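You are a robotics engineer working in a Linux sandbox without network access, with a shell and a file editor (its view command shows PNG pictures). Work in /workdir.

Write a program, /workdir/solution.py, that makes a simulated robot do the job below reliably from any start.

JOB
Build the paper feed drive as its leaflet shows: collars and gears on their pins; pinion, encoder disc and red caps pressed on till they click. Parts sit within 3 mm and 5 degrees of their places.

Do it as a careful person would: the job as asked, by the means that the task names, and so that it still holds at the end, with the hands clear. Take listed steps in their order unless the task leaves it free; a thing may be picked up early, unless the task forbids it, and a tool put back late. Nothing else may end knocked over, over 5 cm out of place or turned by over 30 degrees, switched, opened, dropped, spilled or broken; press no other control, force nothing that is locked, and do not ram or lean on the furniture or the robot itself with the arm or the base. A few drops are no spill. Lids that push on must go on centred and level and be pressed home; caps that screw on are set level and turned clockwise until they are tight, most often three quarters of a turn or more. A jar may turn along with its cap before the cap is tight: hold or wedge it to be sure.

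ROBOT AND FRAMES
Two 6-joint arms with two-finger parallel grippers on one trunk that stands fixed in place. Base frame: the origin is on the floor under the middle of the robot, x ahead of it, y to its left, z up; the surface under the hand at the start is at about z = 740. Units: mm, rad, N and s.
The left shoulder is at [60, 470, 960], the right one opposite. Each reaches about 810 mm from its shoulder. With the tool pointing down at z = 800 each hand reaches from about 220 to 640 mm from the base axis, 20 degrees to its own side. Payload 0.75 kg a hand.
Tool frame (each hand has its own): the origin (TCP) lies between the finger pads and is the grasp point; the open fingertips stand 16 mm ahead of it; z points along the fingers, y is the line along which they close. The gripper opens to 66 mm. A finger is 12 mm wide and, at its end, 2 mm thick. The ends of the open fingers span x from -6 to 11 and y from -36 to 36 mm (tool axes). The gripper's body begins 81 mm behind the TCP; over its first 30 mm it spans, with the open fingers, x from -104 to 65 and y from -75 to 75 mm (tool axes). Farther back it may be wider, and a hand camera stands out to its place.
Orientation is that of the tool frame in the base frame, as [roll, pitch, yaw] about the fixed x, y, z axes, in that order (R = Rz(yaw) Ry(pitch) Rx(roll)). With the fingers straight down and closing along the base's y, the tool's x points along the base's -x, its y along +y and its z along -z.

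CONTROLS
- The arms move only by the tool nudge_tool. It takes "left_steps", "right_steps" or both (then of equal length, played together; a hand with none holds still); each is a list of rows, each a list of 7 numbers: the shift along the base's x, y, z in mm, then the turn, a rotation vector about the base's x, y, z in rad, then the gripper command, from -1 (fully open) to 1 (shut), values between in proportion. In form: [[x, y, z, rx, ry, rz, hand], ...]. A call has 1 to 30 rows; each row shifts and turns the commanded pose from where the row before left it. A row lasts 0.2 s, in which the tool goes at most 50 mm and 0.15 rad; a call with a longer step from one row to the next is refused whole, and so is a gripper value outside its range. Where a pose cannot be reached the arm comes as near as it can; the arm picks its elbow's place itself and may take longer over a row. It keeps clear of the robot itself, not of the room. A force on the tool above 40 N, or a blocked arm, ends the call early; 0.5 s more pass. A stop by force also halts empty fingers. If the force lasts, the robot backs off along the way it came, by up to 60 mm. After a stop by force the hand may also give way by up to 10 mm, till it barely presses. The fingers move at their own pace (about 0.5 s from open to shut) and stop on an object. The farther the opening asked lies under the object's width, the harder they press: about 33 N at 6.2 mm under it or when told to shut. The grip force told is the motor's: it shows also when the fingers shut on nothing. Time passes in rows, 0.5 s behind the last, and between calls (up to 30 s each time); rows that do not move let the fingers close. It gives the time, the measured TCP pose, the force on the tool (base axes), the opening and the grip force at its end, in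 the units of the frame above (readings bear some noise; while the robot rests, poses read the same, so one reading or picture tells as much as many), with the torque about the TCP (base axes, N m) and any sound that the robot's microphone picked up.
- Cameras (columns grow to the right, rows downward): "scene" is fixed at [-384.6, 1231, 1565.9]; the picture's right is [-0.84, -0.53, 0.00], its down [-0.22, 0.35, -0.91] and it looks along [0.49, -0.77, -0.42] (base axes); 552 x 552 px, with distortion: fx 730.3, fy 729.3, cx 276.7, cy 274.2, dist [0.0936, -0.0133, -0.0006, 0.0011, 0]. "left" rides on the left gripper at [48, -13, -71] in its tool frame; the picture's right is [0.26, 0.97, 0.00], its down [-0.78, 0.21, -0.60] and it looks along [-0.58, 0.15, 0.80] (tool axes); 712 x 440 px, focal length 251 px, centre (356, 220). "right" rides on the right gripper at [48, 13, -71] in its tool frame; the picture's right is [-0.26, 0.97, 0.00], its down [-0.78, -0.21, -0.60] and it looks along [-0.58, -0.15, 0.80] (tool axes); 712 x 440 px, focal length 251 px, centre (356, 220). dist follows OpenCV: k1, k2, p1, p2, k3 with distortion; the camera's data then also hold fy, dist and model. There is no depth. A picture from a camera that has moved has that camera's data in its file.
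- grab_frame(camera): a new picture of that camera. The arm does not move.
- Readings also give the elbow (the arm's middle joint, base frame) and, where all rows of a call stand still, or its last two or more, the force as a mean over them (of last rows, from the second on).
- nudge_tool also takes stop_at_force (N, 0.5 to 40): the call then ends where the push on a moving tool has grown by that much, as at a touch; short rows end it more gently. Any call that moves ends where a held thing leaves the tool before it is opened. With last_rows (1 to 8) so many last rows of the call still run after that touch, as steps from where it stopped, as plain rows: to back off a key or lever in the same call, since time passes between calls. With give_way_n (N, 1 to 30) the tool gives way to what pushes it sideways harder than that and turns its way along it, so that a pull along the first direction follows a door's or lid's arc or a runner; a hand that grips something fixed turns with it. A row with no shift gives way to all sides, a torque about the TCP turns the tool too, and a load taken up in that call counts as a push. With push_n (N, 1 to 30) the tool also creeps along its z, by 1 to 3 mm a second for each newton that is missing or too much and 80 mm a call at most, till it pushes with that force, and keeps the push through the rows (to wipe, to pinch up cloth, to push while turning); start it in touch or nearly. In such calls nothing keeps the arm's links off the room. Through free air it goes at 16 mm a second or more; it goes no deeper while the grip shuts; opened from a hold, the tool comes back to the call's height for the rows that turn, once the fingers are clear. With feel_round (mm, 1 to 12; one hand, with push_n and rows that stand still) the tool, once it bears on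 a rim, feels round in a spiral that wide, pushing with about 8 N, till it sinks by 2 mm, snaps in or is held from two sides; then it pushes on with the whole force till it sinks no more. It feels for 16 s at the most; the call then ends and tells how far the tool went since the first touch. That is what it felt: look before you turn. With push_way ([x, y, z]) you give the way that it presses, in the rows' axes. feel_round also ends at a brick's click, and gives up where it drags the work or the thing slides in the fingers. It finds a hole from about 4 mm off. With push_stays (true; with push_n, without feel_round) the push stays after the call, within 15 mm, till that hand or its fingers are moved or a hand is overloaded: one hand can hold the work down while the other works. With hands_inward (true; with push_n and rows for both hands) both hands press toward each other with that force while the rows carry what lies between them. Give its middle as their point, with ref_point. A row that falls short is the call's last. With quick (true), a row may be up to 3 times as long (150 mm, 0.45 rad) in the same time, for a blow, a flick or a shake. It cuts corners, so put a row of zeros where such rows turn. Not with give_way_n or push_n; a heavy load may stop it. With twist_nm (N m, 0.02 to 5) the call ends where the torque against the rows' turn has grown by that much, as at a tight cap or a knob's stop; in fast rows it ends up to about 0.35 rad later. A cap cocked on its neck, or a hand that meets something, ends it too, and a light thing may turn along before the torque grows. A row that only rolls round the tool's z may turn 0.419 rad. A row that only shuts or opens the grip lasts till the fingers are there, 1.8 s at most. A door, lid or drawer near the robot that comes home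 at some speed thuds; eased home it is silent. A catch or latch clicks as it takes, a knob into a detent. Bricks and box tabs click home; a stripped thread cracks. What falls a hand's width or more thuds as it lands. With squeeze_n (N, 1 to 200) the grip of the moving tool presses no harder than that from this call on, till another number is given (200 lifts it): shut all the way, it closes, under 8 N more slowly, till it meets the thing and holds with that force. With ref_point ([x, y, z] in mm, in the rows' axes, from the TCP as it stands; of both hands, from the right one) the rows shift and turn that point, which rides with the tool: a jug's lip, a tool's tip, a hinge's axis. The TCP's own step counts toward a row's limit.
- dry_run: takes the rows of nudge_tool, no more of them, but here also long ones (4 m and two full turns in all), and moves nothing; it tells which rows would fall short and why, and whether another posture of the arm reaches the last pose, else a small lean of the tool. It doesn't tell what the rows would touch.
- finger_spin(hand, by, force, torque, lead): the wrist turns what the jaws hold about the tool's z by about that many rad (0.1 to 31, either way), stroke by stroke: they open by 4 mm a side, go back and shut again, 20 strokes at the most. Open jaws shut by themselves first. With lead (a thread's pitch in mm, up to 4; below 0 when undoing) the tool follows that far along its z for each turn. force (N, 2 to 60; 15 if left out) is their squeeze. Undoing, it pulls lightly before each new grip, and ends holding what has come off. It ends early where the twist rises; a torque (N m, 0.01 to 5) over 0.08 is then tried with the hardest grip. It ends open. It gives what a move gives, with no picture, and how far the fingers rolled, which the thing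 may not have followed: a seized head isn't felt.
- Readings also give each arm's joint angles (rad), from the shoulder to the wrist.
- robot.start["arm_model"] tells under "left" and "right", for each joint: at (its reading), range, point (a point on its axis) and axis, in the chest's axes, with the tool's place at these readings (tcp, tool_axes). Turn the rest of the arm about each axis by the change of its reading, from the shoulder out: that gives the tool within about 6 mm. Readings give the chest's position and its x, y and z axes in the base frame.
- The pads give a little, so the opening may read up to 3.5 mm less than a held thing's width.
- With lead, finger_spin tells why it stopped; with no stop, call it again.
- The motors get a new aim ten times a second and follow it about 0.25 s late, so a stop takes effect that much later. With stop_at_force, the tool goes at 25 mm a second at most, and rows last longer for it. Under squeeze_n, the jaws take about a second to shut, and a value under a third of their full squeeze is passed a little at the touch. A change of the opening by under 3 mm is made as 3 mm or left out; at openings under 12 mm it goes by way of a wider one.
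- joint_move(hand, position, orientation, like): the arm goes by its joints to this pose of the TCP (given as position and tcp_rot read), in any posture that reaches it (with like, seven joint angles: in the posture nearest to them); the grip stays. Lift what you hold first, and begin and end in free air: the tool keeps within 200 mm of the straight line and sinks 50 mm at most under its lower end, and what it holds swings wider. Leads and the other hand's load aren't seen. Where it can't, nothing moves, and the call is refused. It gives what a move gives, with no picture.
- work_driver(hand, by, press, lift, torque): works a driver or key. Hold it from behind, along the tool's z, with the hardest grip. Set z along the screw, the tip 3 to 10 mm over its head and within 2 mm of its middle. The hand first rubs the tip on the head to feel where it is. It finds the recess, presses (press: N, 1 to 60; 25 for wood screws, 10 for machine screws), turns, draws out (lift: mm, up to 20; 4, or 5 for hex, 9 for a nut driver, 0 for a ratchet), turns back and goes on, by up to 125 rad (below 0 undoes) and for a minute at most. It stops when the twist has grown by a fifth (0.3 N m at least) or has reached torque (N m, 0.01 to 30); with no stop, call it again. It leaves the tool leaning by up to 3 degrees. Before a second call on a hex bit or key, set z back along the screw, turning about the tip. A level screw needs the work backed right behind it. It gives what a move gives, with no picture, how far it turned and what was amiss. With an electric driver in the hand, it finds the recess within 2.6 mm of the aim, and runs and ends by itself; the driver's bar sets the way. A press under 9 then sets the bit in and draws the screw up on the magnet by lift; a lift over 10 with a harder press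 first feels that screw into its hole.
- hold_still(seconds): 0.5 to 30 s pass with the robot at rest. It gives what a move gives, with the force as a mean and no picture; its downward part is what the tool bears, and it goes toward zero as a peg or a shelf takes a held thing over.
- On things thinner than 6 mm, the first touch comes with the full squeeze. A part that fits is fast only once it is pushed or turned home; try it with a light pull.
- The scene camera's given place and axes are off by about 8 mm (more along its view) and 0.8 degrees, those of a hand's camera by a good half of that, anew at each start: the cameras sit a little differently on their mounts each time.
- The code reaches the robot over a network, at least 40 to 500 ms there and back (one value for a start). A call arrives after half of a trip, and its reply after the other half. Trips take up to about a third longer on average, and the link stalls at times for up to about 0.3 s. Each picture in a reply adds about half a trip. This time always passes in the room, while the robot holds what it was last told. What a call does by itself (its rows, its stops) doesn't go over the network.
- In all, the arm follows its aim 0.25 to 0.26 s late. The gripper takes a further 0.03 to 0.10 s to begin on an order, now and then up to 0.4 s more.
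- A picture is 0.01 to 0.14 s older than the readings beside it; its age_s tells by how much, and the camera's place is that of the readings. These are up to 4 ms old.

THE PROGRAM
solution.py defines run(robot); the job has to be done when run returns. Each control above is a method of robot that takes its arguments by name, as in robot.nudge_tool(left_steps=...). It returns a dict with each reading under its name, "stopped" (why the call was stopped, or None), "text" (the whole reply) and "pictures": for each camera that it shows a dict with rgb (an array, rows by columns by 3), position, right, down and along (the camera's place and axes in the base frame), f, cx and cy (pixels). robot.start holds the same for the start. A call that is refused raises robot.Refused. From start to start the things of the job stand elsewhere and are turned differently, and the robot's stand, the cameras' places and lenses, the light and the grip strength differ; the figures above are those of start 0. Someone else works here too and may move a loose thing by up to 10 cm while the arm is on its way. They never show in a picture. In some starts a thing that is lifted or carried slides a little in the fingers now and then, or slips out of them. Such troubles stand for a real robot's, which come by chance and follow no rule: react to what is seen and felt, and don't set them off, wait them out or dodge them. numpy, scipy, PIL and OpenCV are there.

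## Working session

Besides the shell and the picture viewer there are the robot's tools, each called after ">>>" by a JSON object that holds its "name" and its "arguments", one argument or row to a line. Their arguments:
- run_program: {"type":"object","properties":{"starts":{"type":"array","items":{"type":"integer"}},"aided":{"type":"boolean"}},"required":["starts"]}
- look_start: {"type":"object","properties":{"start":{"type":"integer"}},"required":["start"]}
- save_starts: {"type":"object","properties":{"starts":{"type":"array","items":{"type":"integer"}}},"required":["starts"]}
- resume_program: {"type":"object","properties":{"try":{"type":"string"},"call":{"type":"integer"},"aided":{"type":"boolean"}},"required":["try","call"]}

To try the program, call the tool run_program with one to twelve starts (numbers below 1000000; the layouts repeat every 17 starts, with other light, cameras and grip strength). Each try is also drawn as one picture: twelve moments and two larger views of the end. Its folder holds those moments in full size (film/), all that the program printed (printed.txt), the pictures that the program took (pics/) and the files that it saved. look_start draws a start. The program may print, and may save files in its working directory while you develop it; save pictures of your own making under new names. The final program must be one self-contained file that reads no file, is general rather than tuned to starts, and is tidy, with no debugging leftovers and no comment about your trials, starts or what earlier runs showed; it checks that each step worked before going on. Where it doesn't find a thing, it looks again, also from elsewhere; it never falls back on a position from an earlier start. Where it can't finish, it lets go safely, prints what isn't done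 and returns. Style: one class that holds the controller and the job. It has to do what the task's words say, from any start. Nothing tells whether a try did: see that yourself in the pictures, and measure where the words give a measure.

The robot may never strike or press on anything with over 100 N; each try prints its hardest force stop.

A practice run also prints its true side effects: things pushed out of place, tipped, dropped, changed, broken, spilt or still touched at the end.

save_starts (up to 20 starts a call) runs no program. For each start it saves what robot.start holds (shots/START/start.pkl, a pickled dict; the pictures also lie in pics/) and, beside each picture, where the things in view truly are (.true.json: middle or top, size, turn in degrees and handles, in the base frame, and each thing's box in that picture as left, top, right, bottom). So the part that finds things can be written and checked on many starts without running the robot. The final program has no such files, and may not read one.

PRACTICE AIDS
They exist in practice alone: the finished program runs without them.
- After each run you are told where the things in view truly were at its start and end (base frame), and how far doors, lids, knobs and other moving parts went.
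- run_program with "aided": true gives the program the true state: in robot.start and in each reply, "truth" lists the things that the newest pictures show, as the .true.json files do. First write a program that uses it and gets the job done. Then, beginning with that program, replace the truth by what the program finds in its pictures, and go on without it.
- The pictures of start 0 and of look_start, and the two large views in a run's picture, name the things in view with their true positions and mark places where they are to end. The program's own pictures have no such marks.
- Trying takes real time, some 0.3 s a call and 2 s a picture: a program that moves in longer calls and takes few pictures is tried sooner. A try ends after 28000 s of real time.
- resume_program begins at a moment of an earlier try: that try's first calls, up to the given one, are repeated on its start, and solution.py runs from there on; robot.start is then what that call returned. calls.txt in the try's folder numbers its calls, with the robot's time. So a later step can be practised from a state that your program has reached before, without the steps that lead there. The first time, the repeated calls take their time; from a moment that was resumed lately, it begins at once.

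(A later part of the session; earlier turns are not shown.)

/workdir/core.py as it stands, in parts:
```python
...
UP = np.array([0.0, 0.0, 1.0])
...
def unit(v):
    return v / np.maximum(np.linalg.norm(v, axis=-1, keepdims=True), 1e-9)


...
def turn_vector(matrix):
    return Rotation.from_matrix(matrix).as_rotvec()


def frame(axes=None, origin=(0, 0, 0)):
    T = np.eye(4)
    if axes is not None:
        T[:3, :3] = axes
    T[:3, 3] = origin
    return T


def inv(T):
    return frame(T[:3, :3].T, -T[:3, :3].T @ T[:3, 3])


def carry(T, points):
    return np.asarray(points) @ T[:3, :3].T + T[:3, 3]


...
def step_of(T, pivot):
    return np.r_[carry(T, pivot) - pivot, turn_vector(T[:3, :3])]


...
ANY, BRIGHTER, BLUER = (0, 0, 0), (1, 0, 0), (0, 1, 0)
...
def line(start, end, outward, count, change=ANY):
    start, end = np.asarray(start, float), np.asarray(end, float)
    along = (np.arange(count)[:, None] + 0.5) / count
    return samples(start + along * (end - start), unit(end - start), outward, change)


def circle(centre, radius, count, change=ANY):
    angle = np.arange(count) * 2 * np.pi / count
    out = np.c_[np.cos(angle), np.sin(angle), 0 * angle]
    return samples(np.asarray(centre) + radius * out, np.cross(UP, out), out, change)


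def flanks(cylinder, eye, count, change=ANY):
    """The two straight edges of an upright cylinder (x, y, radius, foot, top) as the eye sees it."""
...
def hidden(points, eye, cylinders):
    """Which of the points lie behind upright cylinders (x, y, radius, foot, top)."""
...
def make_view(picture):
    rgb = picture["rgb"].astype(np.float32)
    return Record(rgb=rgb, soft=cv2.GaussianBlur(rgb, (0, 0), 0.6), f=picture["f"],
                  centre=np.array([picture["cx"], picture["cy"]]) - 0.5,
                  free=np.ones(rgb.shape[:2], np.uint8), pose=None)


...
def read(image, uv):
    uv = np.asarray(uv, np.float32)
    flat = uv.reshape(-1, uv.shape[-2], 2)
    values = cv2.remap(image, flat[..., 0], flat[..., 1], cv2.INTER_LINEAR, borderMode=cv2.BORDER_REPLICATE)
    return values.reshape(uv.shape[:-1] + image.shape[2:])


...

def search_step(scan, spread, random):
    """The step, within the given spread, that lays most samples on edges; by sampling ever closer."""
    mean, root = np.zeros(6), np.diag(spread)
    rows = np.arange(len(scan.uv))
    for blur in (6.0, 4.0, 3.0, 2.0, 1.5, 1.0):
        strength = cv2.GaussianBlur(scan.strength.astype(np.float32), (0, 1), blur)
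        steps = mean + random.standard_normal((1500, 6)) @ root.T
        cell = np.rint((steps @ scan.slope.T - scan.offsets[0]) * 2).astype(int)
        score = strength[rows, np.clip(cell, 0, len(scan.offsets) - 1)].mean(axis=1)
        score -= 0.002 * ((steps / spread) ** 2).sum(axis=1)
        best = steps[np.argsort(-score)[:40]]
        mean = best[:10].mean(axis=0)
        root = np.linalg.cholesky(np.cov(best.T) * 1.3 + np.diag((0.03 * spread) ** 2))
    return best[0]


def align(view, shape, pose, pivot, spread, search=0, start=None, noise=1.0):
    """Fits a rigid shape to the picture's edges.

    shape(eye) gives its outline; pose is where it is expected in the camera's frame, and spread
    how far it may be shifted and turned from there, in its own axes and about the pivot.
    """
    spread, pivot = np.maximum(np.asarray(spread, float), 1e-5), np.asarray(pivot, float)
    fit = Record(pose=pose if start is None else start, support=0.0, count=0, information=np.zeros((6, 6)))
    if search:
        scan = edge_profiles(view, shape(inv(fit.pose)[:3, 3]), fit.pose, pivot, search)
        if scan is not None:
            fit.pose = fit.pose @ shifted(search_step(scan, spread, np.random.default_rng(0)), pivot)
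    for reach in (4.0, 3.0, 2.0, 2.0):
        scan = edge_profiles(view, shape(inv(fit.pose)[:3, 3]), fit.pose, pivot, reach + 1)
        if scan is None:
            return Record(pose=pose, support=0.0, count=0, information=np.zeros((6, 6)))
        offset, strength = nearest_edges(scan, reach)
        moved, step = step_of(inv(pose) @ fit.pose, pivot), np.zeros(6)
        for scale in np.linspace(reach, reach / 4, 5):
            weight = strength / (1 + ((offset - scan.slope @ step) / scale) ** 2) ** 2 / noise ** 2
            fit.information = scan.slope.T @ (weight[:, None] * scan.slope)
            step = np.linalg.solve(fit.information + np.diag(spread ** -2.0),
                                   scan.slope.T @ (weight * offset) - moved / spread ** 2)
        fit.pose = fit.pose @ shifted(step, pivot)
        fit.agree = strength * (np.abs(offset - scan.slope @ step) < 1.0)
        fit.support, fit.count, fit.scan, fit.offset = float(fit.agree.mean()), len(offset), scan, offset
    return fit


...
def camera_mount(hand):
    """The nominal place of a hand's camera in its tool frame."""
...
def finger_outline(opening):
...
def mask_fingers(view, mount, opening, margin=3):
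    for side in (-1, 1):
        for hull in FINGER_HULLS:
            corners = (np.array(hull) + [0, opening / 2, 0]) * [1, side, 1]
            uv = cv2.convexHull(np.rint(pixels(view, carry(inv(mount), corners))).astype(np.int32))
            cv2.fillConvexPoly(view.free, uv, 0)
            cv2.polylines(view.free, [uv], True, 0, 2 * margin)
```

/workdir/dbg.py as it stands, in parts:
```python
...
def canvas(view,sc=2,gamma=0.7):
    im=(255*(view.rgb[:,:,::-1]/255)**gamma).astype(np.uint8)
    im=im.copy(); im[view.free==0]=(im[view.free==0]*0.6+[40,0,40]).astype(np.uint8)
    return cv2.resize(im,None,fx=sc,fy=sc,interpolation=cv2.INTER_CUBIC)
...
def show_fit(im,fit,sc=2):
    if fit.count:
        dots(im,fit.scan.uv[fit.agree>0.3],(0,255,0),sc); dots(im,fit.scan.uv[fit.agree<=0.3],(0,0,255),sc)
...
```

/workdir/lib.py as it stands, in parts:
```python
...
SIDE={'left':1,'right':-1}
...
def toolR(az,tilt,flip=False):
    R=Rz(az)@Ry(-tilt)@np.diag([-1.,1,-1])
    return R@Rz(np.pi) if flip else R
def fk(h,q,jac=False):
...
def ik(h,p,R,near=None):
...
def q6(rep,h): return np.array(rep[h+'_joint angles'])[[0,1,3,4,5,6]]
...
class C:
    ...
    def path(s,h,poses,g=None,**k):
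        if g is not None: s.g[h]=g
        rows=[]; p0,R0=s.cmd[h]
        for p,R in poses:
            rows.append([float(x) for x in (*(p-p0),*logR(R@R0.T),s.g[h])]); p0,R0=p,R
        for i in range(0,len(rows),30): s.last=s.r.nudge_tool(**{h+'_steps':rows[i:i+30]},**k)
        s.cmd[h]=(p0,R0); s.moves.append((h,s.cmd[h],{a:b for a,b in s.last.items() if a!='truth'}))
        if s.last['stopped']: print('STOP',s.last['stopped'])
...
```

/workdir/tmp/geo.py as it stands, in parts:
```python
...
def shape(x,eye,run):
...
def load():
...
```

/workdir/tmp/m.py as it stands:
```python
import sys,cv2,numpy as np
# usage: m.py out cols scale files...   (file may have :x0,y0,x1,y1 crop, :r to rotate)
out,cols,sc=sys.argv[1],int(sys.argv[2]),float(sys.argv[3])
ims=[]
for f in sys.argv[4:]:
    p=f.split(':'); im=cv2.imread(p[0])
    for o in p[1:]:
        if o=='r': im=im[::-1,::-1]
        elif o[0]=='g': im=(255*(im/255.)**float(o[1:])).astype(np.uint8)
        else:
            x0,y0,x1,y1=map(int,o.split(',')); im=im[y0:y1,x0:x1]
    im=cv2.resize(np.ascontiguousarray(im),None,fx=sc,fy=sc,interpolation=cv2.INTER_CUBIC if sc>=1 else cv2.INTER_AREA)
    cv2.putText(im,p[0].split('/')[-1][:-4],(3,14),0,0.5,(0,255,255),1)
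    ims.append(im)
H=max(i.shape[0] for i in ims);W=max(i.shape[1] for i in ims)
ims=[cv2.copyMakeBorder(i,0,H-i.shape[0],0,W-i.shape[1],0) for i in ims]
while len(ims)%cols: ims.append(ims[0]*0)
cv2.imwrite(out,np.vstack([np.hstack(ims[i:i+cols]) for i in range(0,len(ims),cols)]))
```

```bash
cd /workdir && cat runs/007_start1/out.txt; cat > tmp/k.py <<'EOF'
import sys; sys.path.insert(0,'/workdir')
from lib import *
L,M=pickle.load(open('runs/008_start0/log.pkl','rb'))
for h,(p,R),r in M[1:]:
    q=q6(r,h); qa=ik(h,p,R); print(h[0],(fk(h,q)[0]-r[h+'_position']).round(1),((q-qa)*1000).round(0),((qa-prev)*1000).round(0) if 'prev' in dir() else ''); prev=qa
for s in range(17):
    d=pickle.load(open(f'shots/{s}/start.pkl','rb')); print(s,[(fk(h,q6(d,h))[0]-d[h+'_position']).round(1) for h in SIDE],d['chest position'],d['left_position'],d['right_position'])
EOF
python3 tmp/k.py
```

```text
arrive  [  3   7 -23   9  43 -14] [-2.3  0.7  0.6] [-3.3, 3.1, 2.9]
rot     [  3   7 -23   9  43 -14] [-2.2  0.7  0.5] [-4.0, 2.6, 3.0]
rot     [  3   7 -23   9  43 -14] [-2.2  0.7  0.4] [-4.4, 2.2, 3.4]
rot     [  3   7 -21   9  39 -14] [-2.   0.4  0.3] [4.2, -3.8, 3.0]
rot     [  3   7 -21   9  39 -14] [-2.2  0.6  0. ] [-0.4, 0.4, 2.8]
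rot     [  3   7 -21   9  39 -14] [-2.2  0.6 -0.1] [-0.6, -0.1, 1.9]
rot     [  3   7 -21   9  39 -14] [-2.2  0.7 -0.3] [-0.3, 0.3, 2.4]
grip    [  3   7 -21   6  39 -10] [-1.8  1.1 -0.3] [1.8, -1.3, 3.3]
grip    [  3   7 -19   0  39  -8] [-1.4  1.6 -0.3] [2.0, -0.9, 2.4]
grip    [  3   7 -19   6  39  -8] [-1.9  1.1 -0.6] [-6.7, 6.5, 1.2]
grip    [  3   9 -19   2  39  -5] [-1.5  1.5 -0.6] [5.5, -5.9, 0.9]
grip    [  3   7 -19  11  39  -8] [-2.7  0.9 -1.2] [-3.5, 4.6, -0.5]
grip    [  3   7 -19   9  39  -7] [-2.5  1.1 -1.2] [4.5, -5.9, 1.1]
updown  [  3   7 -19  14  43 -21] [-3.2  1.2 -1.4] [-3.9, 2.1, 1.4]
updown  [  3   9 -21  13  41 -17] [-2.6  1.  -0.6] [-1.4, 1.0, 2.9]
updown  [  3   9 -18  11  39 -15] [-2.9  1.2 -1.6] [4.1, -4.6, 2.0]
updown  [  3   9 -18  11  39 -17] [-3.1  1.4 -1.9] [2.5, -2.6, 1.7]
updown  [  3   7 -18  11  37 -17] [-2.9  1.2 -1.8] [4.2, -4.7, 1.7]
updown  [  3   7 -18  11  39 -17] [-3.1  1.4 -1.9] [2.3, -3.1, 2.5]
q5      [  3   9 -14   2  39  -7] [-2.6  3.  -2.6] [-1.1, 2.0, 2.2]
q5      [  3   9 -18   7  46 -12] [-3.1  2.8 -2.2] [-10.1, 10.5, 1.4]
q5      [  3   9 -18   0  43  -7] [-1.8  2.7 -1.7] [-1.2, 0.4, 2.0]
q5      [  3   9 -18   2  43  -8] [-2.2  2.7 -2. ] [-3.1, 4.1, 2.5]
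q5      [  3   9 -18   6  46  -8] [-3.1  3.  -2.4] [-4.6, 5.4, 2.2]
q5      [  3   9 -14  11  36 -14] [-3.2  1.8 -3. ] [-3.5, 3.4, 1.3]
q5+0    [  3   9 -16   7  36 -12] [-2.8  2.  -2.8] [-4.9, 5.7, -0.2]
q5+4    [  3   9 -16   7  36 -12] [-2.8  2.  -2.8] [0.3, -0.7, 2.1]
q5+8    [  3   9 -16   6  36 -12] [-2.7  2.2 -3. ] [-0.5, 0.7, 0.2]
q5+12   [  3   9 -16   6  37 -12] [-2.7  2.3 -3.1] [0.7, 0.0, 0.0]
q5+16   [  3   9 -14  13  48 -19] [-4.5  3.3 -4.5] [-5.2, 5.3, 0.1]
q5+20   [  3   9 -16   7  49  -8] [-4.5  4.2 -4.1] [-2.0, 2.8, -0.8]
q5+24   [  3   9 -14   6  49  -8] [-4.5  4.3 -4.2] [1.9, -1.6, 0.1]
q5+28   [  3   9 -14   4  60  -8] [-5.   6.3 -4.9] [-2.7, 3.2, -0.6]
q5+32   [  3   9 -14   4  60  -8] [-5.   6.3 -4.9] [-3.2, 2.1, -0.5]
q5+36   [  3  11 -14   2  60  -7] [-4.8  6.6 -5. ] [5.6, -6.0, 0.4]
q5s+36  [  3   9 -14   2  60  -7] [-5.   6.7 -5.2] [6.1, -4.5, 0.8]
q5s+32  [  3   9 -14   2  60  -7] [-5.1  6.7 -5.3] [0.4, 0.3, 0.2]
q5s+28  [  3  11 -14   2  62  -7] [-5.1  6.8 -5.3] [-5.0, 6.6, -0.3]
q5s+24  [  3  11 -18   2  67  -8] [-4.6  6.4 -4.4] [-8.9, 10.2, -0.9]
q5s+20  [  3  11 -16   2  51  -8] [-3.6  4.5 -4.1] [6.3, -7.7, 0.9]
q5s+16  [  3  11 -16   2  51  -8] [-3.6  4.5 -4.2] [-3.5, 3.7, 0.4]
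q5s+12  [  3  11 -16   2  51  -8] [-3.6  4.5 -4.1] [-1.7, 2.8, 0.0]
q5s+8   [  3  11 -16  -1  43  -5] [-2.4  3.3 -3.6] [3.8, -4.6, 1.6]
q5s+4   [  3  11 -16  -1  43  -3] [-2.4  3.3 -3.6] [1.7, -0.8, 1.0]
q5s+0   [  3  11 -16  -1  43  -3] [-2.4  3.2 -3.5] [-5.5, 7.5, -0.6]
l [ 0.4 -0.3  0.3] [  3.  23. -26.  11.  44. -11.] 
l [ 0.5 -0.6 -0. ] [ 2. -8.  4. -4. 23. -3.] [ 86. 212. -87. 128.  53. -84.]
l [ 0.4 -0.3 -0.1] [ -3.  18. -14.  21.  27. -34.] [  79.  -54.  100. -121.    6.  369.]
l [ 0.  -0.2 -0.5] [ -2.  -7.   1.   4.  30. -12.] [-202.   59. -109.  122.   -2. -371.]
l [ 0.5 -0.9  0.3] [ -1.  19. -16.   6.  27. -16.] [  79.  -54.  100. -120.    6.  368.]
l [ 0.3 -0.3 -0.6] [  3.  17. -17.  -5.  34.   4.] [ -79.  -63.  115.   91. -101. -328.]
l [ 0.2 -0.2 -0.6] [  0.  13. -15.  19.  28. -28.] [  89.  -50.   89. -136.   18.  396.]
l [ 0.2 -0.5 -0.6] [ 4. -2. -3. -4. 31.  2.] [-191.  317. -587.  191.  208. -476.]
l [ 0.6 -0.5  0.3] [  4.  29. -25.   7.  39. -18.] [  70.  -63.  120. -104.  -11.  340.]
l [ 0.6  0.  -0.2] [ -0.  24. -10.  -6.  27.   5.] [-193.  -12.   22.   92.  -56. -322.]
l [ 0.5 -0.2  0.2] [  0.  24. -18.   7.  29. -20.] [  74.  -58.  109. -111.   -2.  353.]
l [ 0.4 -0.4 -0. ] [  4.  19. -16.  -5.  34.  -1.] [ -34.  -69.  128.   85. -106. -315.]
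l [ 0.3 -0.4  0.3] [  0.  16. -17.  12.  30. -23.] [  83.  -52.   95. -127.   11.  380.]
l [ 0.1 -0.7  0. ] [  2.   7. -14.   9.  39. -15.] [  66. -101.  180.   81. -129. -319.]
l [0.3 0.  0.1] [  3.   9. -22.  21.  40. -25.] [  99.  -47.   82. -150.   28.  422.]
l [ 0.9 -0.2  0.7] [ 6. 12. -7. -5. 29.  1.] [-374. -385.  -35.  225.  356. -491.]
r [ 0.3  0.6 -0.2] [ 1. -4. -8.  4. 20.  2.] [ 311.  295. -131. -226. -324.  210.]
r [-0.2 -0.2 -0.7] [  1.  -2.  -7.  12.  26. -17.] [  93.  184.    1.  167.  -25. -162.]
r [0.9 0.5 0.4] [ -1.  16. -13.  12.  18. -18.] [  93.  -48.   86. -142.   22.  408.]
r [ 0.  0. -0.] [ 11.  13. -13.   1.  31.   5.] [-228.  -99.  169.   85. -125. -333.]
r [0.4 0.5 0.2] [  6.  12. -11.  18.  19. -18.] [ 113.  -45.   75. -166.   41.  454.]
r [ 0.1 -0.2 -0.7] [ 4. -3. 14. -7.  8.  7.] [-132.  257. -447.  242.  113. -554.]
r [-0.3  0.4 -0.5] [  1.  25.  -9.  16.  12. -21.] [  86.  -50.   91. -133.   15.  390.]
r [ 0.4 -0.3  0.3] [-0. -3.  5. -0. 18. -2.] [-323.   91. -166.  143.   18. -405.]
r [ 0.6  0.1 -0.3] [ -3.  22.  -5.  18.  11. -23.] [  83.  -52.   95. -127.   11.  380.]
0 [array([-0.2, -0.5, -0.1]), array([ 0.2, -0.1, -0.6])] [0.0, -0.1, 959.9] [341.5, 87.7, 989.5] [351.4, -294.7, 1081.3]
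1 [array([ 0.3, -0.2, -0.6]), array([0.1, 0.3, 0.4])] [0.0, -0.1, 960.0] [335.5, 109.5, 1009.9] [264.7, -115.7, 1068.2]
2 [array([-0. , -0.3, -0.5]), array([ 0.3,  0.9, -0.5])] [0.0, 0.0, 959.9] [338.3, 98.8, 1020.1] [379.6, -232.2, 1040.6]
3 [array([ 0.1, -0.2, -0.4]), array([ 0.6, -0. ,  0.5])] [-0.0, 0.1, 960.1] [361.1, 209.2, 1025.8] [318.9, -151.5, 1051.9]
4 [array([-0. ,  0.5,  0.2]), array([ 0.1,  0.8, -0.6])] [0.0, -0.1, 960.0] [344.7, 694.4, 1038.9] [324.1, -139.9, 1041.5]
5 [array([ 0. , -0.1, -0.2]), array([ 0.4, -0.1, -0.1])] [0.1, 0.0, 960.0] [327.1, 132.2, 1049.0] [396.2, -200.5, 981.3]
6 [array([-0.2, -0. , -0.7]), array([-0.2,  0.2, -0.2])] [0.0, 0.3, 959.8] [334.3, 113.1, 1043.9] [274.2, -90.2, 1053.3]
7 [array([ 0.3, -0.6,  0.1]), array([0.1, 0.3, 0.2])] [-0.2, -0.0, 959.9] [361.4, 209.2, 1020.9] [337.2, -101.6, 1026.1]
8 [array([ 0.1, -0.3, -0.4]), array([ 0.3,  0.2, -0.2])] [-0.1, -0.0, 960.0] [337.0, 103.5, 986.0] [359.9, -211.7, 1035.7]
9 [array([ 0.2, -0.3, -0.5]), array([ 0.3,  0.4, -0.1])] [-0.0, 0.0, 959.9] [323.8, 141.0, 990.5] [268.6, -105.4, 1073.3]
10 [array([ 0.2, -0.4, -0.3]), array([-0.1,  0.5, -0.1])] [0.1, -0.0, 960.3] [314.8, 161.3, 1057.4] [325.4, -135.4, 998.7]
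11 [array([ 0.6, -0.2,  0.3]), array([ 0.1,  0.4, -0.6])] [0.2, -0.1, 960.0] [324.5, 139.5, 989.4] [358.9, -212.9, 1020.0]
12 [array([ 0.2, -0.1, -0.2]), array([ 0.7,  0. , -0.3])] [-0.0, 0.1, 960.1] [376.9, 179.4, 996.7] [330.8, -121.5, 1001.6]
13 [array([ 0.5, -0.5, -0.1]), array([0.1, 0.3, 0.1])] [-0.1, -0.1, 959.9] [340.0, 243.2, 1082.7] [332.6, -115.8, 994.8]
14 [array([ 0.4, -0.1,  0.4]), array([-0.3,  0.8, -0.2])] [0.1, 0.1, 960.2] [311.8, 166.3, 1054.3] [332.8, -115.9, 1033.9]
15 [array([-0. , -0.5, -0.3]), array([-0. ,  0.5, -0.7])] [-0.0, -0.2, 959.9] [359.5, 213.1, 1027.5] [338.6, -97.1, 1019.7]
16 [array([ 0.2, -0.4, -0.3]), array([ 0.5,  0.5, -0.5])] [-0.2, 0.0, 960.0] [350.1, 227.8, 1025.4] [341.2, -87.8, 1000.8]
```

```bash
cd /workdir && python3 - <<'EOF'
s=open('core.py').read()
s=s.replace('''def search_step(scan, spread, random):
    """The step, within the given spread, that lays most samples on edges; by sampling ever closer."""
    mean, root = np.zeros(6), np.diag(spread)
''','''def search_step(scan, doubt, random):
    """The step, within the given covariance, that lays most samples on edges; by sampling ever closer."""
    mean, root, firmness = np.zeros(6), np.linalg.cholesky(doubt), np.linalg.inv(doubt)
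''').replace("score -= 0.002 * ((steps / spread) ** 2).sum(axis=1)","score -= 0.002 * ((steps @ firmness) * steps).sum(axis=1)").replace("np.diag((0.03 * spread) ** 2)","0.001 * doubt")
s=s.replace("def align(view, shape, pose, pivot, spread, search=0, start=None, noise=1.0):","def align(view, shape, pose, pivot, doubt, search=0, start=None, noise=1.0):")
s=s.replace('''    shape(eye) gives its outline; pose is where it is expected in the camera's frame, and spread
    how far it may be shifted and turned from there, in its own axes and about the pivot.
    """
    spread, pivot = np.maximum(np.asarray(spread, float), 1e-5), np.asarray(pivot, float)
''','''    shape(eye) gives its outline; pose is where it is expected in the camera's frame, and doubt the
    covariance of its shift and turn from there, in its own axes and about the pivot.
    """
    if np.ndim(doubt) == 1: doubt = np.diag(np.maximum(np.asarray(doubt, float), 1e-5) ** 2)
    pivot, firmness = np.asarray(pivot, float), np.linalg.inv(doubt)
''').replace("search_step(scan, spread, np","search_step(scan, doubt, np").replace('''np.linalg.solve(fit.information + np.diag(spread ** -2.0),
                                   scan.slope.T @ (weight * offset) - moved / spread ** 2)''','''np.linalg.solve(fit.information + firmness, scan.slope.T @ (weight * offset) - firmness @ moved)''')
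s+='''

# ---------------------------------------------------------------- the arm

UPPER_ARM, FOREARM, HAND_LENGTH = np.array([60.0, 0.0, 300.0]), 300.0, 199.7
WRIST_TO_TOOL = np.array([[0.0, 0.0, 1.0], [0.0, 1.0, 0.0], [-1.0, 0.0, 0.0]])
LOWEST_JOINTS = np.array([-3.05, -1.81, 0.36, -3.05, 0.0, -3.02])
HIGHEST_JOINTS = np.array([3.05, 1.2, 3.1, 3.05, 2.15, 3.02])


def about(axis, angle):
    c, s, i, j = np.cos(angle), np.sin(angle), (axis + 1) % 3, (axis + 2) % 3
    R = np.eye(3)
    R[i, i], R[i, j], R[j, i], R[j, j] = c, -s, s, c
    return R


def shoulder(hand):
    return np.array([60.0, 470.0 * SIDE[hand], 960.0])


def forward(hand, q):
    """The tool's pose at these joint angles, and how it shifts and turns with each of them."""
    side, root = SIDE[hand], shoulder(hand)
    waist = about(2, -side * q[0])
    elbow = root + waist @ about(1, q[1]) @ UPPER_ARM
    forearm = waist @ about(1, q[1] + q[2] - np.pi / 2)
    wrist = elbow + FOREARM * forearm[:, 0]
    bent = forearm @ about(0, -side * q[3]) @ about(1, q[4])
    tip = wrist + HAND_LENGTH * bent[:, 0]
    axes = np.array([-side * UP, waist[:, 1], waist[:, 1], -side * forearm[:, 0], bent[:, 1], -side * bent[:, 0]])
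    levers = tip - np.array([root, root, elbow, wrist, wrist, wrist])
    return frame(bent @ about(0, -side * q[5]) @ WRIST_TO_TOOL, tip), np.vstack([np.cross(axes, levers).T, axes.T])


def inverse(hand, pose):
    """The joint angles, elbow up, that give this tool pose; the arm is straight if it is too far."""
    side, upper = SIDE[hand], np.linalg.norm(UPPER_ARM)
    wrist = pose[:3, 3] - HAND_LENGTH * pose[:3, 2] - shoulder(hand)
    bend = np.arccos(np.clip((wrist @ wrist - upper ** 2 - FOREARM ** 2) / (2 * upper * FOREARM), -1, 1))
    rise = (np.arctan2(wrist[2], np.hypot(wrist[0], wrist[1]))
            + np.arctan2(FOREARM * np.sin(bend), upper + FOREARM * np.cos(bend)))
    crank, heading = np.arctan2(UPPER_ARM[0], UPPER_ARM[2]), np.arctan2(wrist[1], wrist[0])
    M = (about(2, heading) @ about(1, bend - rise)).T @ pose[:3, :3] @ WRIST_TO_TOOL.T
    return np.array([-side * heading, np.pi / 2 - rise - crank, bend + crank, -side * np.arctan2(M[1, 0], -M[2, 0]),
                     np.arccos(np.clip(M[0, 0], -1, 1)), -side * np.arctan2(M[0, 1], M[0, 2])])


def tool_axes(heading, lean):
    """Fingers down and leaning toward the heading, with the camera on top and the jaws level."""
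    return about(2, heading) @ about(1, -lean) @ np.diag([1.0, -1.0, -1.0])
'''
open('core.py','w').write(s)
EOF
cat > tmp/k.py <<'EOF'
import sys; sys.path.insert(0,'/workdir')
from lib import *
import core
q=np.array([.7,.6,1.3,-.2,.8,-2.7])
for h in SIDE:
    T,J=core.forward(h,q); p,R,J2=fk(h,q,True); print(abs(T[:3,3]-p).max(),abs(T[:3,:3]-R).max(),abs(J-J2).max(),core.inverse(h,T)-q)
print(core.tool_axes(.3,.5)-toolR(.3,.5,True))
EOF
python3 tmp/k.py
cat > main.py <<'EOF'
from core import *

PLATE_TOP, PLATE_HALF = 9.2, (54.2, 124.4)
MAT = (-165.1, 79.8, -316.0, 297.0)
PIN_RADIUS, BORE_RADIUS, MOTOR_RADIUS = 2.9, 3.05, 12.4
PINS = {"cream": (-7.24, 84.64, 44.5), "black": (5.52, 49.33, 35.5), "white": (-12.75, 17.72, 26.5),
        "motor": (0.07, -10.05, 26.5), "orange": (-11.14, -34.03, 26.5), "grey": (3.11, -58.74, 35.5),
        "green": (-9.36, -93.07, 44.5)}
# tiers: (radius, top, toothed)
KINDS = {
    "cream gear": Record(tiers=[(28, 8, True), (9, 18, False)], bored=True),
    "green gear": Record(tiers=[(24, 8, True), (9, 18, False)], bored=True),
    "black gear": Record(tiers=[(26, 8, True), (9, 18, True)], bored=True),
    "white gear": Record(tiers=[(22, 8, True), (10, 18, True)], bored=True),
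    "grey gear": Record(tiers=[(20, 8, True), (12, 18, True)], bored=True),
    "orange gear": Record(tiers=[(18, 8, True), (8, 18, True)], bored=True),
    "motor pinion": Record(tiers=[(8, 18, True)], bored=True),
    "tall collar": Record(tiers=[(7, 18, False)], bored=True),
    "short collar": Record(tiers=[(7, 9, False)], bored=True),
    "retaining cap": Record(tiers=[(6.25, 12, False)], bored=False),
    "encoder disc": Record(tiers=[(16.1, 2, False), (6.8, 14, False)], bored=False),
}
SLACK = np.array([0.002, 0.014, 0.008, 0.003, 0.004, 0.0])
TIP = np.array([5.0, 0.0, 13.0])


def facing(outline, eye):
    return (unit(eye - outline[:, :3]) * outline[:, 6:9]).sum(axis=1)


def cylinders_of(kind, place, shrink=0.0):
    feet = [0] + [tier[1] for tier in KINDS[kind].tiers]
    return [(place[0], place[1], radius - shrink, place[2] + foot, place[2] + top - shrink)
            for (radius, top, _), foot in zip(KINDS[kind].tiers, feet)]


def part_outline(kind, eye, place=np.zeros(3)):
    spec, edges = KINDS[kind], []
    for (x, y, radius, foot, top), tier in zip(cylinders_of(kind, place), spec.tiers):
        count = int(16 + 1.5 * radius)
        if tier[2]:
            if tier is spec.tiers[0]: edges.append(circle([x, y, top], radius, count))
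        else:
            base = circle([x, y, foot], radius, count)
            edges += [circle([x, y, top], radius, count), base[facing(base, eye) > 0.15]]
            if top - foot > 4 and np.hypot(*(eye[:2] - [x, y])) > 0.2 * eye[2]: edges.append(flanks((x, y, radius, foot, top), eye, 5))
    if spec.bored:
        edges.append(circle(place + UP * spec.tiers[-1][1], BORE_RADIUS, 24, BRIGHTER))
    edges = np.vstack(edges)
    return edges[~hidden(edges[:, :3], eye, cylinders_of(kind, place, 0.3))]


def board_outline(eye, fitted):
    (hx, hy), z, (x0, x1, y0, y1), edges = PLATE_HALF, PLATE_TOP, MAT, []
    for s in (-1, 1):
        edges += [line([s * hx, a, z], [s * hx, b, z], [s, 0, 0], 30, BLUER) for a, b in ((22 - hy, -16), (16, hy - 22))]
        edges += [line([a, s * hy, z], [b, s * hy, z], [0, s, 0], 8, BLUER) for a, b in ((22 - hx, -14), (14, hx - 22))]
    plate = np.vstack(edges)
    rim = np.vstack([line([x0, y0, 0], [x0, y1, 0], [1, 0, 0], 100, BLUER), line([x1, y0, 0], [x1, y1, 0], [-1, 0, 0], 100, BLUER),
                     line([x0, y0, 0], [x1, y0, 0], [0, 1, 0], 50, BLUER), line([x0, y1, 0], [x1, y1, 0], [0, -1, 0], 50, BLUER)])
    edges = [plate[facing(plate, eye) < 0], rim[facing(rim, eye) > 0.02],
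             circle([*PINS["motor"][:2], z], MOTOR_RADIUS, 30, BRIGHTER)]
    solids = []
    for x, y, height in PINS.values():
        top, foot = circle([x, y, z + height - 0.7], PIN_RADIUS, 14), circle([x, y, z], PIN_RADIUS, 14)
        edges += [flanks((x, y, PIN_RADIUS, z + 1, z + height - 1.5), eye, 10), top[facing(top, eye) < 0.25],
                  foot[facing(foot, eye) > 0.15]]
        solids.append((x, y, PIN_RADIUS - 0.2, z, z + height - 0.9))
    for kind, place in fitted:
        edges.append(part_outline(kind, eye, place))
        solids += cylinders_of(kind, place, 0.3)
    edges = np.vstack(edges)
    return edges[~hidden(edges[:, :3], eye, solids)]


def picture_pose(picture):
    return frame(np.c_[picture["right"], picture["down"], picture["along"]], picture["position"])


class Job:
    def __init__(self, robot, origin):
        self.robot, self.fitted, self.arms = robot, [], {}
        for hand in SIDE:
            arm = self.arms[hand] = Record(hand=hand, grip=-1.0, droop=np.zeros(6), way=np.zeros(6), load=None)
            self.note(arm, robot.start)
            arm.aim = frame(np.diag([-1.0, 1.0, -1.0]), arm.read[:3, 3])
            picture, mount = robot.start["pictures"][hand], camera_mount(hand)
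            arm.read_mount = inv(arm.read) @ picture_pose(picture)
            arm.mount = inv(align(make_view(picture), lambda eye: finger_outline(arm.opening), inv(mount), mount[:3, 3],
                                  [4, 4, 4, .005, .005, .005], search=45).pose)
            arm.state = np.r_[np.zeros(6), origin, 0]
            arm.doubt = np.diag(np.array([.01, .02, .02, .03, .03, .03, 8, 8, 5, .01]) ** 2)

    def note(self, arm, reply):
        arm.read = frame(Rotation.from_euler("xyz", reply[arm.hand + "_tcp_rot"]).as_matrix(), reply[arm.hand + "_position"])
        arm.opening, arm.force = reply[arm.hand + "_grip_width"], np.array(reply[arm.hand + "_force"])

    def board(self, arm):
        return frame(about(2, arm.state[9]), arm.state[6:9])

    def tool(self, arm):
        return inv(self.board(arm)) @ forward(arm.hand, inverse(arm.hand, arm.read) + arm.state[:6])[0]

    def joints(self, arm, pose):
        return inverse(arm.hand, self.board(arm) @ pose) - arm.state[:6]

    def send(self, arm, aims, **options):
        rows = []
        for aim in aims:
            rows.append([float(v) for v in (*(aim[:3, 3] - arm.aim[:3, 3]), *turn_vector(aim[:3, :3] @ arm.aim[:3, :3].T), arm.grip)])
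            arm.aim = aim
        for first in range(0, len(rows), 30):
            reply = self.robot.nudge_tool(**{arm.hand + "_steps": rows[first:first + 30]}, **options)
            self.note(arm, reply)
        return reply

    def move(self, arm, poses, pace=35.0, rest=1, **options):
        q, last, aims = inverse(arm.hand, arm.read), inverse(arm.hand, arm.aim), []
        for pose in poses:
            goal = self.joints(arm, pose)
            way = np.clip((goal - q) / 0.002, -1, 1)
            aim = goal + arm.droop + way * SLACK
            count = 1
            while True:
                path = [forward(arm.hand, last + (aim - last) * i / count)[0] for i in range(count + 1)]
                steps = np.array([step_of(b @ inv(a), a[:3, 3]) for a, b in zip(path, path[1:])])
                need = max(np.linalg.norm(steps[:, :3], axis=1).max() / pace, np.linalg.norm(steps[:, 3:], axis=1).max() / 0.14)
                if need <= 1: break
                count = int(np.ceil(count * need))
            aims += path[1:]
            moved, q, last = np.abs(goal - q), goal, aim
        reply = self.send(arm, aims + aims[-1:] * rest, **options)
        if not options and not reply["stopped"]:
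            arm.droop += np.where(moved > 0.01, 0.8, 0.4) * (goal - inverse(arm.hand, arm.read))
        return reply

    def settle(self, arm, pose, tolerance=1.0, tries=4):
        for _ in range(tries):
            miss = self.tool(arm)[:3, 3] - pose[:3, 3]
            if np.linalg.norm(miss) < tolerance: break
            self.move(arm, [pose])

    def set_grip(self, arm, opening, **options):
        arm.grip = float(np.clip(1 - opening / 33, -1, 1))
        return self.send(arm, [arm.aim], **options)

    def look(self, arm):
        picture = self.robot.grab_frame(camera=arm.hand)["pictures"][arm.hand]
        arm.read = picture_pose(picture) @ inv(arm.read_mount)
        view = make_view(picture)
        mask_fingers(view, arm.mount, arm.opening)
        tool, axes = self.tool(arm), self.board(arm)[:3, :3]
        slope = forward(arm.hand, inverse(arm.hand, arm.read))[1]
        slope = np.c_[np.vstack([axes.T @ slope[:3], axes.T @ slope[3:]]), np.vstack([-axes.T, np.zeros((3, 3))]),
                      -np.r_[np.cross(UP, tool[:3, 3]), UP]]
        arm.doubt[:6, :6] += np.diag(np.array([.0005, .001, .001, .002, .002, .002]) ** 2)
        doubt = slope @ arm.doubt @ slope.T + np.diag(np.array([.3, .3, .3, .002, .002, .002]) ** 2)
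        expected = inv(tool @ arm.mount)
        fit = align(view, lambda eye: board_outline(eye, self.fitted), expected, tool[:3, 3], doubt,
                    search=40 if doubt[0, 0] > 9 else 10, noise=2.0)
        step = -step_of(inv(expected) @ fit.pose, tool[:3, 3])
        gain = arm.doubt @ slope.T @ np.linalg.inv(doubt)
        arm.state = arm.state + gain @ step
        arm.doubt = arm.doubt - gain @ (doubt - np.linalg.inv(fit.information + np.linalg.inv(doubt))) @ gain.T
        view.pose, view.fit, view.step = fit.pose, fit, step
        view.tool = inv(fit.pose) @ inv(arm.mount)
        return view
EOF
cat > exp.py <<'EOF'
import sys; sys.path.insert(0,'/workdir')
from main import *
from dbg import canvas,show_fit,dots
np.set_printoptions(precision=2,suppress=True,linewidth=170)
class Exp(Job):
    n=0
    def say(s,*a): print(*a,file=s.f,flush=True)
    def __init__(s,robot,origin):
        s.f=open('out.txt','w'); s.origin=np.array(origin,float); super().__init__(robot,s.origin); s.truth=robot.start.get('truth')
    def look(s,arm):
        v=super().look(arm); s.say(' look',v.fit.count,round(v.fit.support,2),v.step[:3],np.degrees(v.step[3:])); return v
    def draw(s,v,*fits):
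        im=canvas(v,2); show_fit(im,v.fit)
        for f in fits: show_fit(im,f)
        s.n+=1; cv2.imwrite(f'd{s.n:02d}.png',im); s.say(' drew',s.n)
    def tell(s,tag,arm,r=None):
        T=s.tool(arm); s.say(tag,'tip',carry(T,TIP),'open',arm.opening,'F',arm.force, 'load',None if arm.load is None else (carry(T,arm.load[:3,3]),np.degrees((T@arm.load)[:2,2])))
        if r:
            t=r['text']; s.say('   |',r['stopped'],'|',[l for l in t.split('\n') if not l.startswith(('left_','right_','chest','truth'))])
    def grasp(s,arm,place,z,lean,off=0.35):
        d=place[:2]+arm.state[6:8]-shoulder(arm.hand)[:2]; R=tool_axes(np.arctan2(d[1],d[0])+off*SIDE[arm.hand],lean)
        return frame(R,np.r_[place[:2],z]-R@TIP)
    def find(s,v,kind,place,sp=3):
        f=align(v,lambda e:part_outline(kind,e),v.pose@frame(None,place),[0,0,0],[sp,sp,0.3,1e-3,1e-3,1e-3],search=12)
        return (inv(v.pose)@f.pose)[:3,3],f
    def pick(s,arm,kind,xy,z,lean,off=0.35,floor=0):
        place=np.r_[np.array(xy)-s.origin[:2],floor]; up=lambda T,d: frame(None,[0,0,d])@T
        r=KINDS[kind].tiers[-1][0]; G=s.grasp(arm,place,z,lean,off)
        T=s.tool(arm); arm.grip=1-(2*r+14)/33
        s.move(arm,[up(T,max(0,100-T[2,3])),up(G,100-G[2,3]),up(G,45)]); s.tell('above',arm)
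        v=s.look(arm); place,f=s.find(v,kind,place); s.say(kind,place+s.origin,f.support); s.draw(v,f)
        G=s.grasp(arm,place,z,lean,off); s.move(arm,[up(G,18)]); s.settle(arm,up(G,18),1.5,2); s.tell('near',arm)
        v=s.look(arm); place,f=s.find(v,kind,place); s.say(kind,place+s.origin,f.support); s.draw(v,f)
        G=s.grasp(arm,place,z,lean,off); s.move(arm,[G],pace=10); s.tell('down',arm); s.say('want',carry(G,TIP)); s.settle(arm,G,1.2,2); s.tell('down',arm)
        r=s.set_grip(arm,0); T=s.tool(arm); arm.load=inv(T)@frame(None,place); arm.kind=kind; s.tell('shut',arm,r)
        v=s.look(arm); s.held(arm,v)
        s.move(arm,[up(T,100-T[2,3])],pace=20); s.tell('lifted',arm)
    def held(s,arm,v):
        f=align(v,lambda e:part_outline(arm.kind,e),inv(arm.mount)@arm.load,[0,0,KINDS[arm.kind].tiers[-1][1]-4],[2,2,1,.02,.02,1e-4],search=10,noise=2)
        new=arm.mount@f.pose; d=step_of(inv(arm.load)@new,np.zeros(3)); s.say(' held',round(f.support,2),d[:3],np.degrees(d[3:]),'top in tool',carry(new,[0,0,KINDS[arm.kind].tiers[-1][1]])); arm.load=new; s.draw(v,f)
    def over(s,arm,pin,gap,off=0.35):
        x,y,h=PINS[pin]; d=np.array([x,y])+arm.state[6:8]-shoulder(arm.hand)[:2]
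        P=inv(arm.load); head=np.arctan2(d[1],d[0])+off*SIDE[arm.hand]-np.arctan2(P[1,0],P[0,0])
        return frame(about(2,head),[x,y,PLATE_TOP+h+gap])@P
    def hover(s,arm,pin,off=0.35):
        T=s.over(arm,pin,12,off); s.move(arm,[frame(None,[0,0,100-T[2,3]])@T,T]); s.tell('hover',arm)
        v=s.look(arm); s.held(arm,v)
        T=s.over(arm,pin,3,off); s.move(arm,[T]); s.settle(arm,T,1.0,3); s.tell('low',arm); s.say('pin',PINS[pin])
        v=s.look(arm); s.held(arm,v); s.tell('low',arm)
    def away(s,arm):
        r=s.set_grip(arm,arm.opening+7); s.tell('open',arm,r); arm.load=None
        T=s.tool(arm); s.move(arm,[frame(None,[0,0,20])@T,frame(None,[0,0,100-T[2,3]])@T],pace=15); v=s.look(arm); s.draw(v)
EOF
cat > solution.py <<'EOF'
import sys; sys.path.insert(0,'/workdir')
from exp import *
def run(robot):
    s=Exp(robot,[525,-20,746]); L,R=s.arms['left'],s.arms['right']
    s.move(L,[s.grasp(L,np.array([-130,380,0]),200,0.4)])
    s.move(R,[s.grasp(R,np.array([-60,-100,0]),130,0.5)]); s.draw(s.look(R))
    s.pick(R,'orange gear',(401,-157),11,0.5)
    s.hover(R,'orange')
    r=s.send(R,[R.aim]*3,push_n=8,push_way=[0,0,-1],feel_round=4); s.tell('feel',R,r)
    s.draw(s.look(R)); s.away(R)
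EOF
```

```text
1.1368683772161603e-13 1.6653345369377348e-16 1.1368683772161603e-13 [-0. -0. -0.  0.  0.  0.]
1.1368683772161603e-13 1.6653345369377348e-16 1.1368683772161603e-13 [-0. -0. -0.  0.  0.  0.]
[[ 0. -0.  0.]
 [-0.  0.  0.]
 [ 0. -0.  0.]]
```

>>> {"name": "run_program", "arguments": {
  "starts": [0]
}}

```text
start 0: the program ran to its end; ended at 53 s after 25 calls; force stops 0; side effects: none; picture: runs/009_start0/film.png
truly, at the start (base frame, mm): white gear middle [391.0, -246.0, 755.0], turned 90.0 degrees; black gear middle [466.0, -196.0, 755.0], turned 8.0 degrees; short collar middle [476.0, 147.0, 750.0], turned 32.0 degrees; cream gear middle [550.0, 160.0, 755.0], turned -90.0 degrees; tall collar middle [565.0, 290.0, 749.0], turned -122.0 degrees; orange gear middle [401.0, -157.0, 755.0], turned -95.0 degrees; grey gear middle [562.0, 235.0, 755.0], turned -90.0 degrees; short collar middle [407.0, 251.0, 750.0], turned -25.0 degrees; green gear middle [534.0, -292.0, 755.0], turned -18.0 degrees; tall collar middle [441.0, 178.0, 755.0], turned -19.0 degrees; motor pinion middle [511.0, 240.0, 755.0], turned 9.0 degrees; encoder disc middle [432.0, 100.0, 753.0], turned -83.0 degrees; retaining cap middle [542.0, -221.0, 752.0], turned 164.0 degrees; retaining cap middle [423.0, 216.0, 752.0], turned -16.0 degrees; retaining cap middle [467.0, 227.0, 752.0], turned -155.0 degrees; retaining cap middle [406.0, 164.0, 752.0], turned 38.0 degrees
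truly, at the end (base frame, mm): white gear middle [391.0, -246.0, 755.0], turned 90.0 degrees; black gear middle [466.0, -196.0, 755.0], turned 8.0 degrees; short collar middle [476.0, 147.0, 750.0], turned 32.0 degrees; cream gear middle [550.0, 160.0, 755.0], turned -90.0 degrees; tall collar middle [565.0, 290.0, 749.0], turned -122.0 degrees; orange gear middle [513.0, -54.0, 765.0], turned -83.0 degrees; grey gear middle [562.0, 235.0, 755.0], turned -90.0 degrees; short collar middle [407.0, 251.0, 750.0], turned -25.0 degrees; green gear middle [534.0, -292.0, 755.0], turned -18.0 degrees; tall collar middle [441.0, 178.0, 755.0], turned -19.0 degrees; motor pinion middle [511.0, 240.0, 755.0], turned 9.0 degrees; encoder disc middle [432.0, 100.0, 753.0], turned -83.0 degrees; retaining cap middle [542.0, -221.0, 752.0], turned 164.0 degrees; retaining cap middle [423.0, 216.0, 752.0], turned -16.0 degrees; retaining cap middle [467.0, 227.0, 752.0], turned -155.0 degrees; retaining cap middle [406.0, 164.0, 752.0], turned 38.0 degrees
```

```bash
cd /workdir && cat runs/009_start0/out.txt; cat runs/009_start0/calls.txt | cut -c1-150; python3 tmp/m.py tmp/a.png 3 0.9 $(for f in runs/009_start0/d0[2-9].png; do echo $f:360,60,1060,560; done)
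```

```text
 look 367 0.8 [ 3.22 -0.86 -5.58] [-0.85 -0.6  -1.41]
 drew 1
above tip [-126.32 -137.72   55.65] open 30.0 F [1.  2.  3.9] load None
 look 35 0.74 [ 2.48 -0.08 -0.31] [-0.17 -0.26 -0.15]
orange gear [ 400.49 -156.03  746.06] 0.7141859275925975
 drew 2
near tip [-125.04 -136.73   29.26] open 30.0 F [-3.2 -4.3  4.4] load None
 look 27 0.53 [ 0.35 -0.07 -0.04] [-0.03 -0.04 -0.03]
orange gear [ 400.54 -155.88  746.14] 0.7188910953300061
 drew 3
down tip [-124.91 -133.14   11.07] open 30.0 F [-2.9 -5.3  3.5] load None
want [-124.46 -135.88   11.  ]
down tip [-124.89 -134.58   11.27] open 30.0 F [ 0.7  0.  -3.3] load None
shut tip [-123.84 -134.77   11.91] open 14.3 F [3.  0.8 1.1] load (array([-124.46, -135.88,    0.14]), array([ 0., -0.]))
   | None | ['time: 21.7', "right joints allow a turn about the tool's z of: [4.887, -1.222]"]
 look 20 0.44 [ 0.19 -0.09 -0.06] [-0.03 -0.03 -0.04]
 held 0.43 [1.66 1.02 0.15] [-0.07 -0.09 -0.  ] top in tool [8.89 0.42 7.86]
 drew 4
lifted tip [-119.84 -136.83   94.5 ] open 14.3 F [-0.3 -1.5 -8.1] load (array([-118.65, -136.99,   82.9 ]), array([-0.83,  0.31]))
hover tip [-11.38 -38.02  54.35] open 14.3 F [1.1 0.7 4.4] load (array([-10.25, -38.27,  42.74]), array([-0.56,  0.87]))
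 look 372 0.66 [-0.81  1.27  0.17] [ 0.02  0.22 -0.01]
 held 0.44 [0.23 0.51 0.13] [-0.03 -0.03 -0.  ] top in tool [9.31 0.02 7.93]
 drew 5
low tip [-11.9  -33.55  50.1 ] open 14.3 F [ 7.9  7.3 -4.9] load (array([-10.67, -33.12,  38.61]), array([0.07, 0.13]))
pin (-11.14, -34.03, 26.5)
 look 346 0.64 [-0.08  0.08  0.02] [-0.03  0.05  0.  ]
 held 0.51 [-0.14  0.15  0.15] [ 0.02 -0.1   0.  ] top in tool [ 9.28 -0.18  7.75]
 drew 6
low tip [-13.66 -33.06  49.61] open 14.3 F [ 7.9  7.3 -4.9] load (array([-12.56, -32.51,  38.27]), array([-0.09,  0.23]))
feel tip [-12.58 -36.36  36.9 ] open 14.0 F [2.7 3.7 0.5] load (array([-10.88, -35.35,  25.67]), array([-3.17, -2.17]))
   | stopped in row 3 (right hand): it sank and bears again, or is held from two sides; the commanded pose is now the measured one | ['time: 48.7', "right joints allow a turn about the tool's z of: [5.411, -0.698]", 'the right tool went since the first touch: [-5.5, -6.8, -11.9]', 'stopped in row 3 (right hand): it sank and bears again, or is held from two sides; the commanded pose is now the measured one']
 look 337 0.71 [0.5  0.51 0.19] [ 0.03 -0.01  0.07]
 drew 7
open tip [-12.18 -35.74  37.13] open 21.0 F [ 2.7  3.4 -0.6] load (array([-10.48, -34.7 ,  25.9 ]), array([-3.15, -2.34]))
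   | None | ['time: 50.6', "right joints allow a turn about the tool's z of: [5.411, -0.698]"]
 look 406 0.55 [ 0.2   0.25 -0.17] [ 0.01 -0.01  0.08]
 drew 8
1 5.7 s nudge_tool
2 12.1 s nudge_tool
3 12.4 s grab_frame
4 14.8 s nudge_tool
5 15.0 s grab_frame
6 16.4 s nudge_tool
7 16.6 s grab_frame
8 18.3 s nudge_tool
9 19.4 s nudge_tool
10 20.5 s nudge_tool
11 21.7 s nudge_tool
12 21.9 s grab_frame
13 24.1 s nudge_tool
14 26.4 s nudge_tool
15 26.6 s grab_frame
16 28.1 s nudge_tool
17 29.2 s nudge_tool
18 30.3 s nudge_tool
19 31.4 s nudge_tool
20 31.7 s grab_frame
21 48.7 s nudge_tool
22 48.9 s grab_frame
23 50.6 s nudge_tool
24 52.3 s nudge_tool
25 52.5 s grab_frame
```

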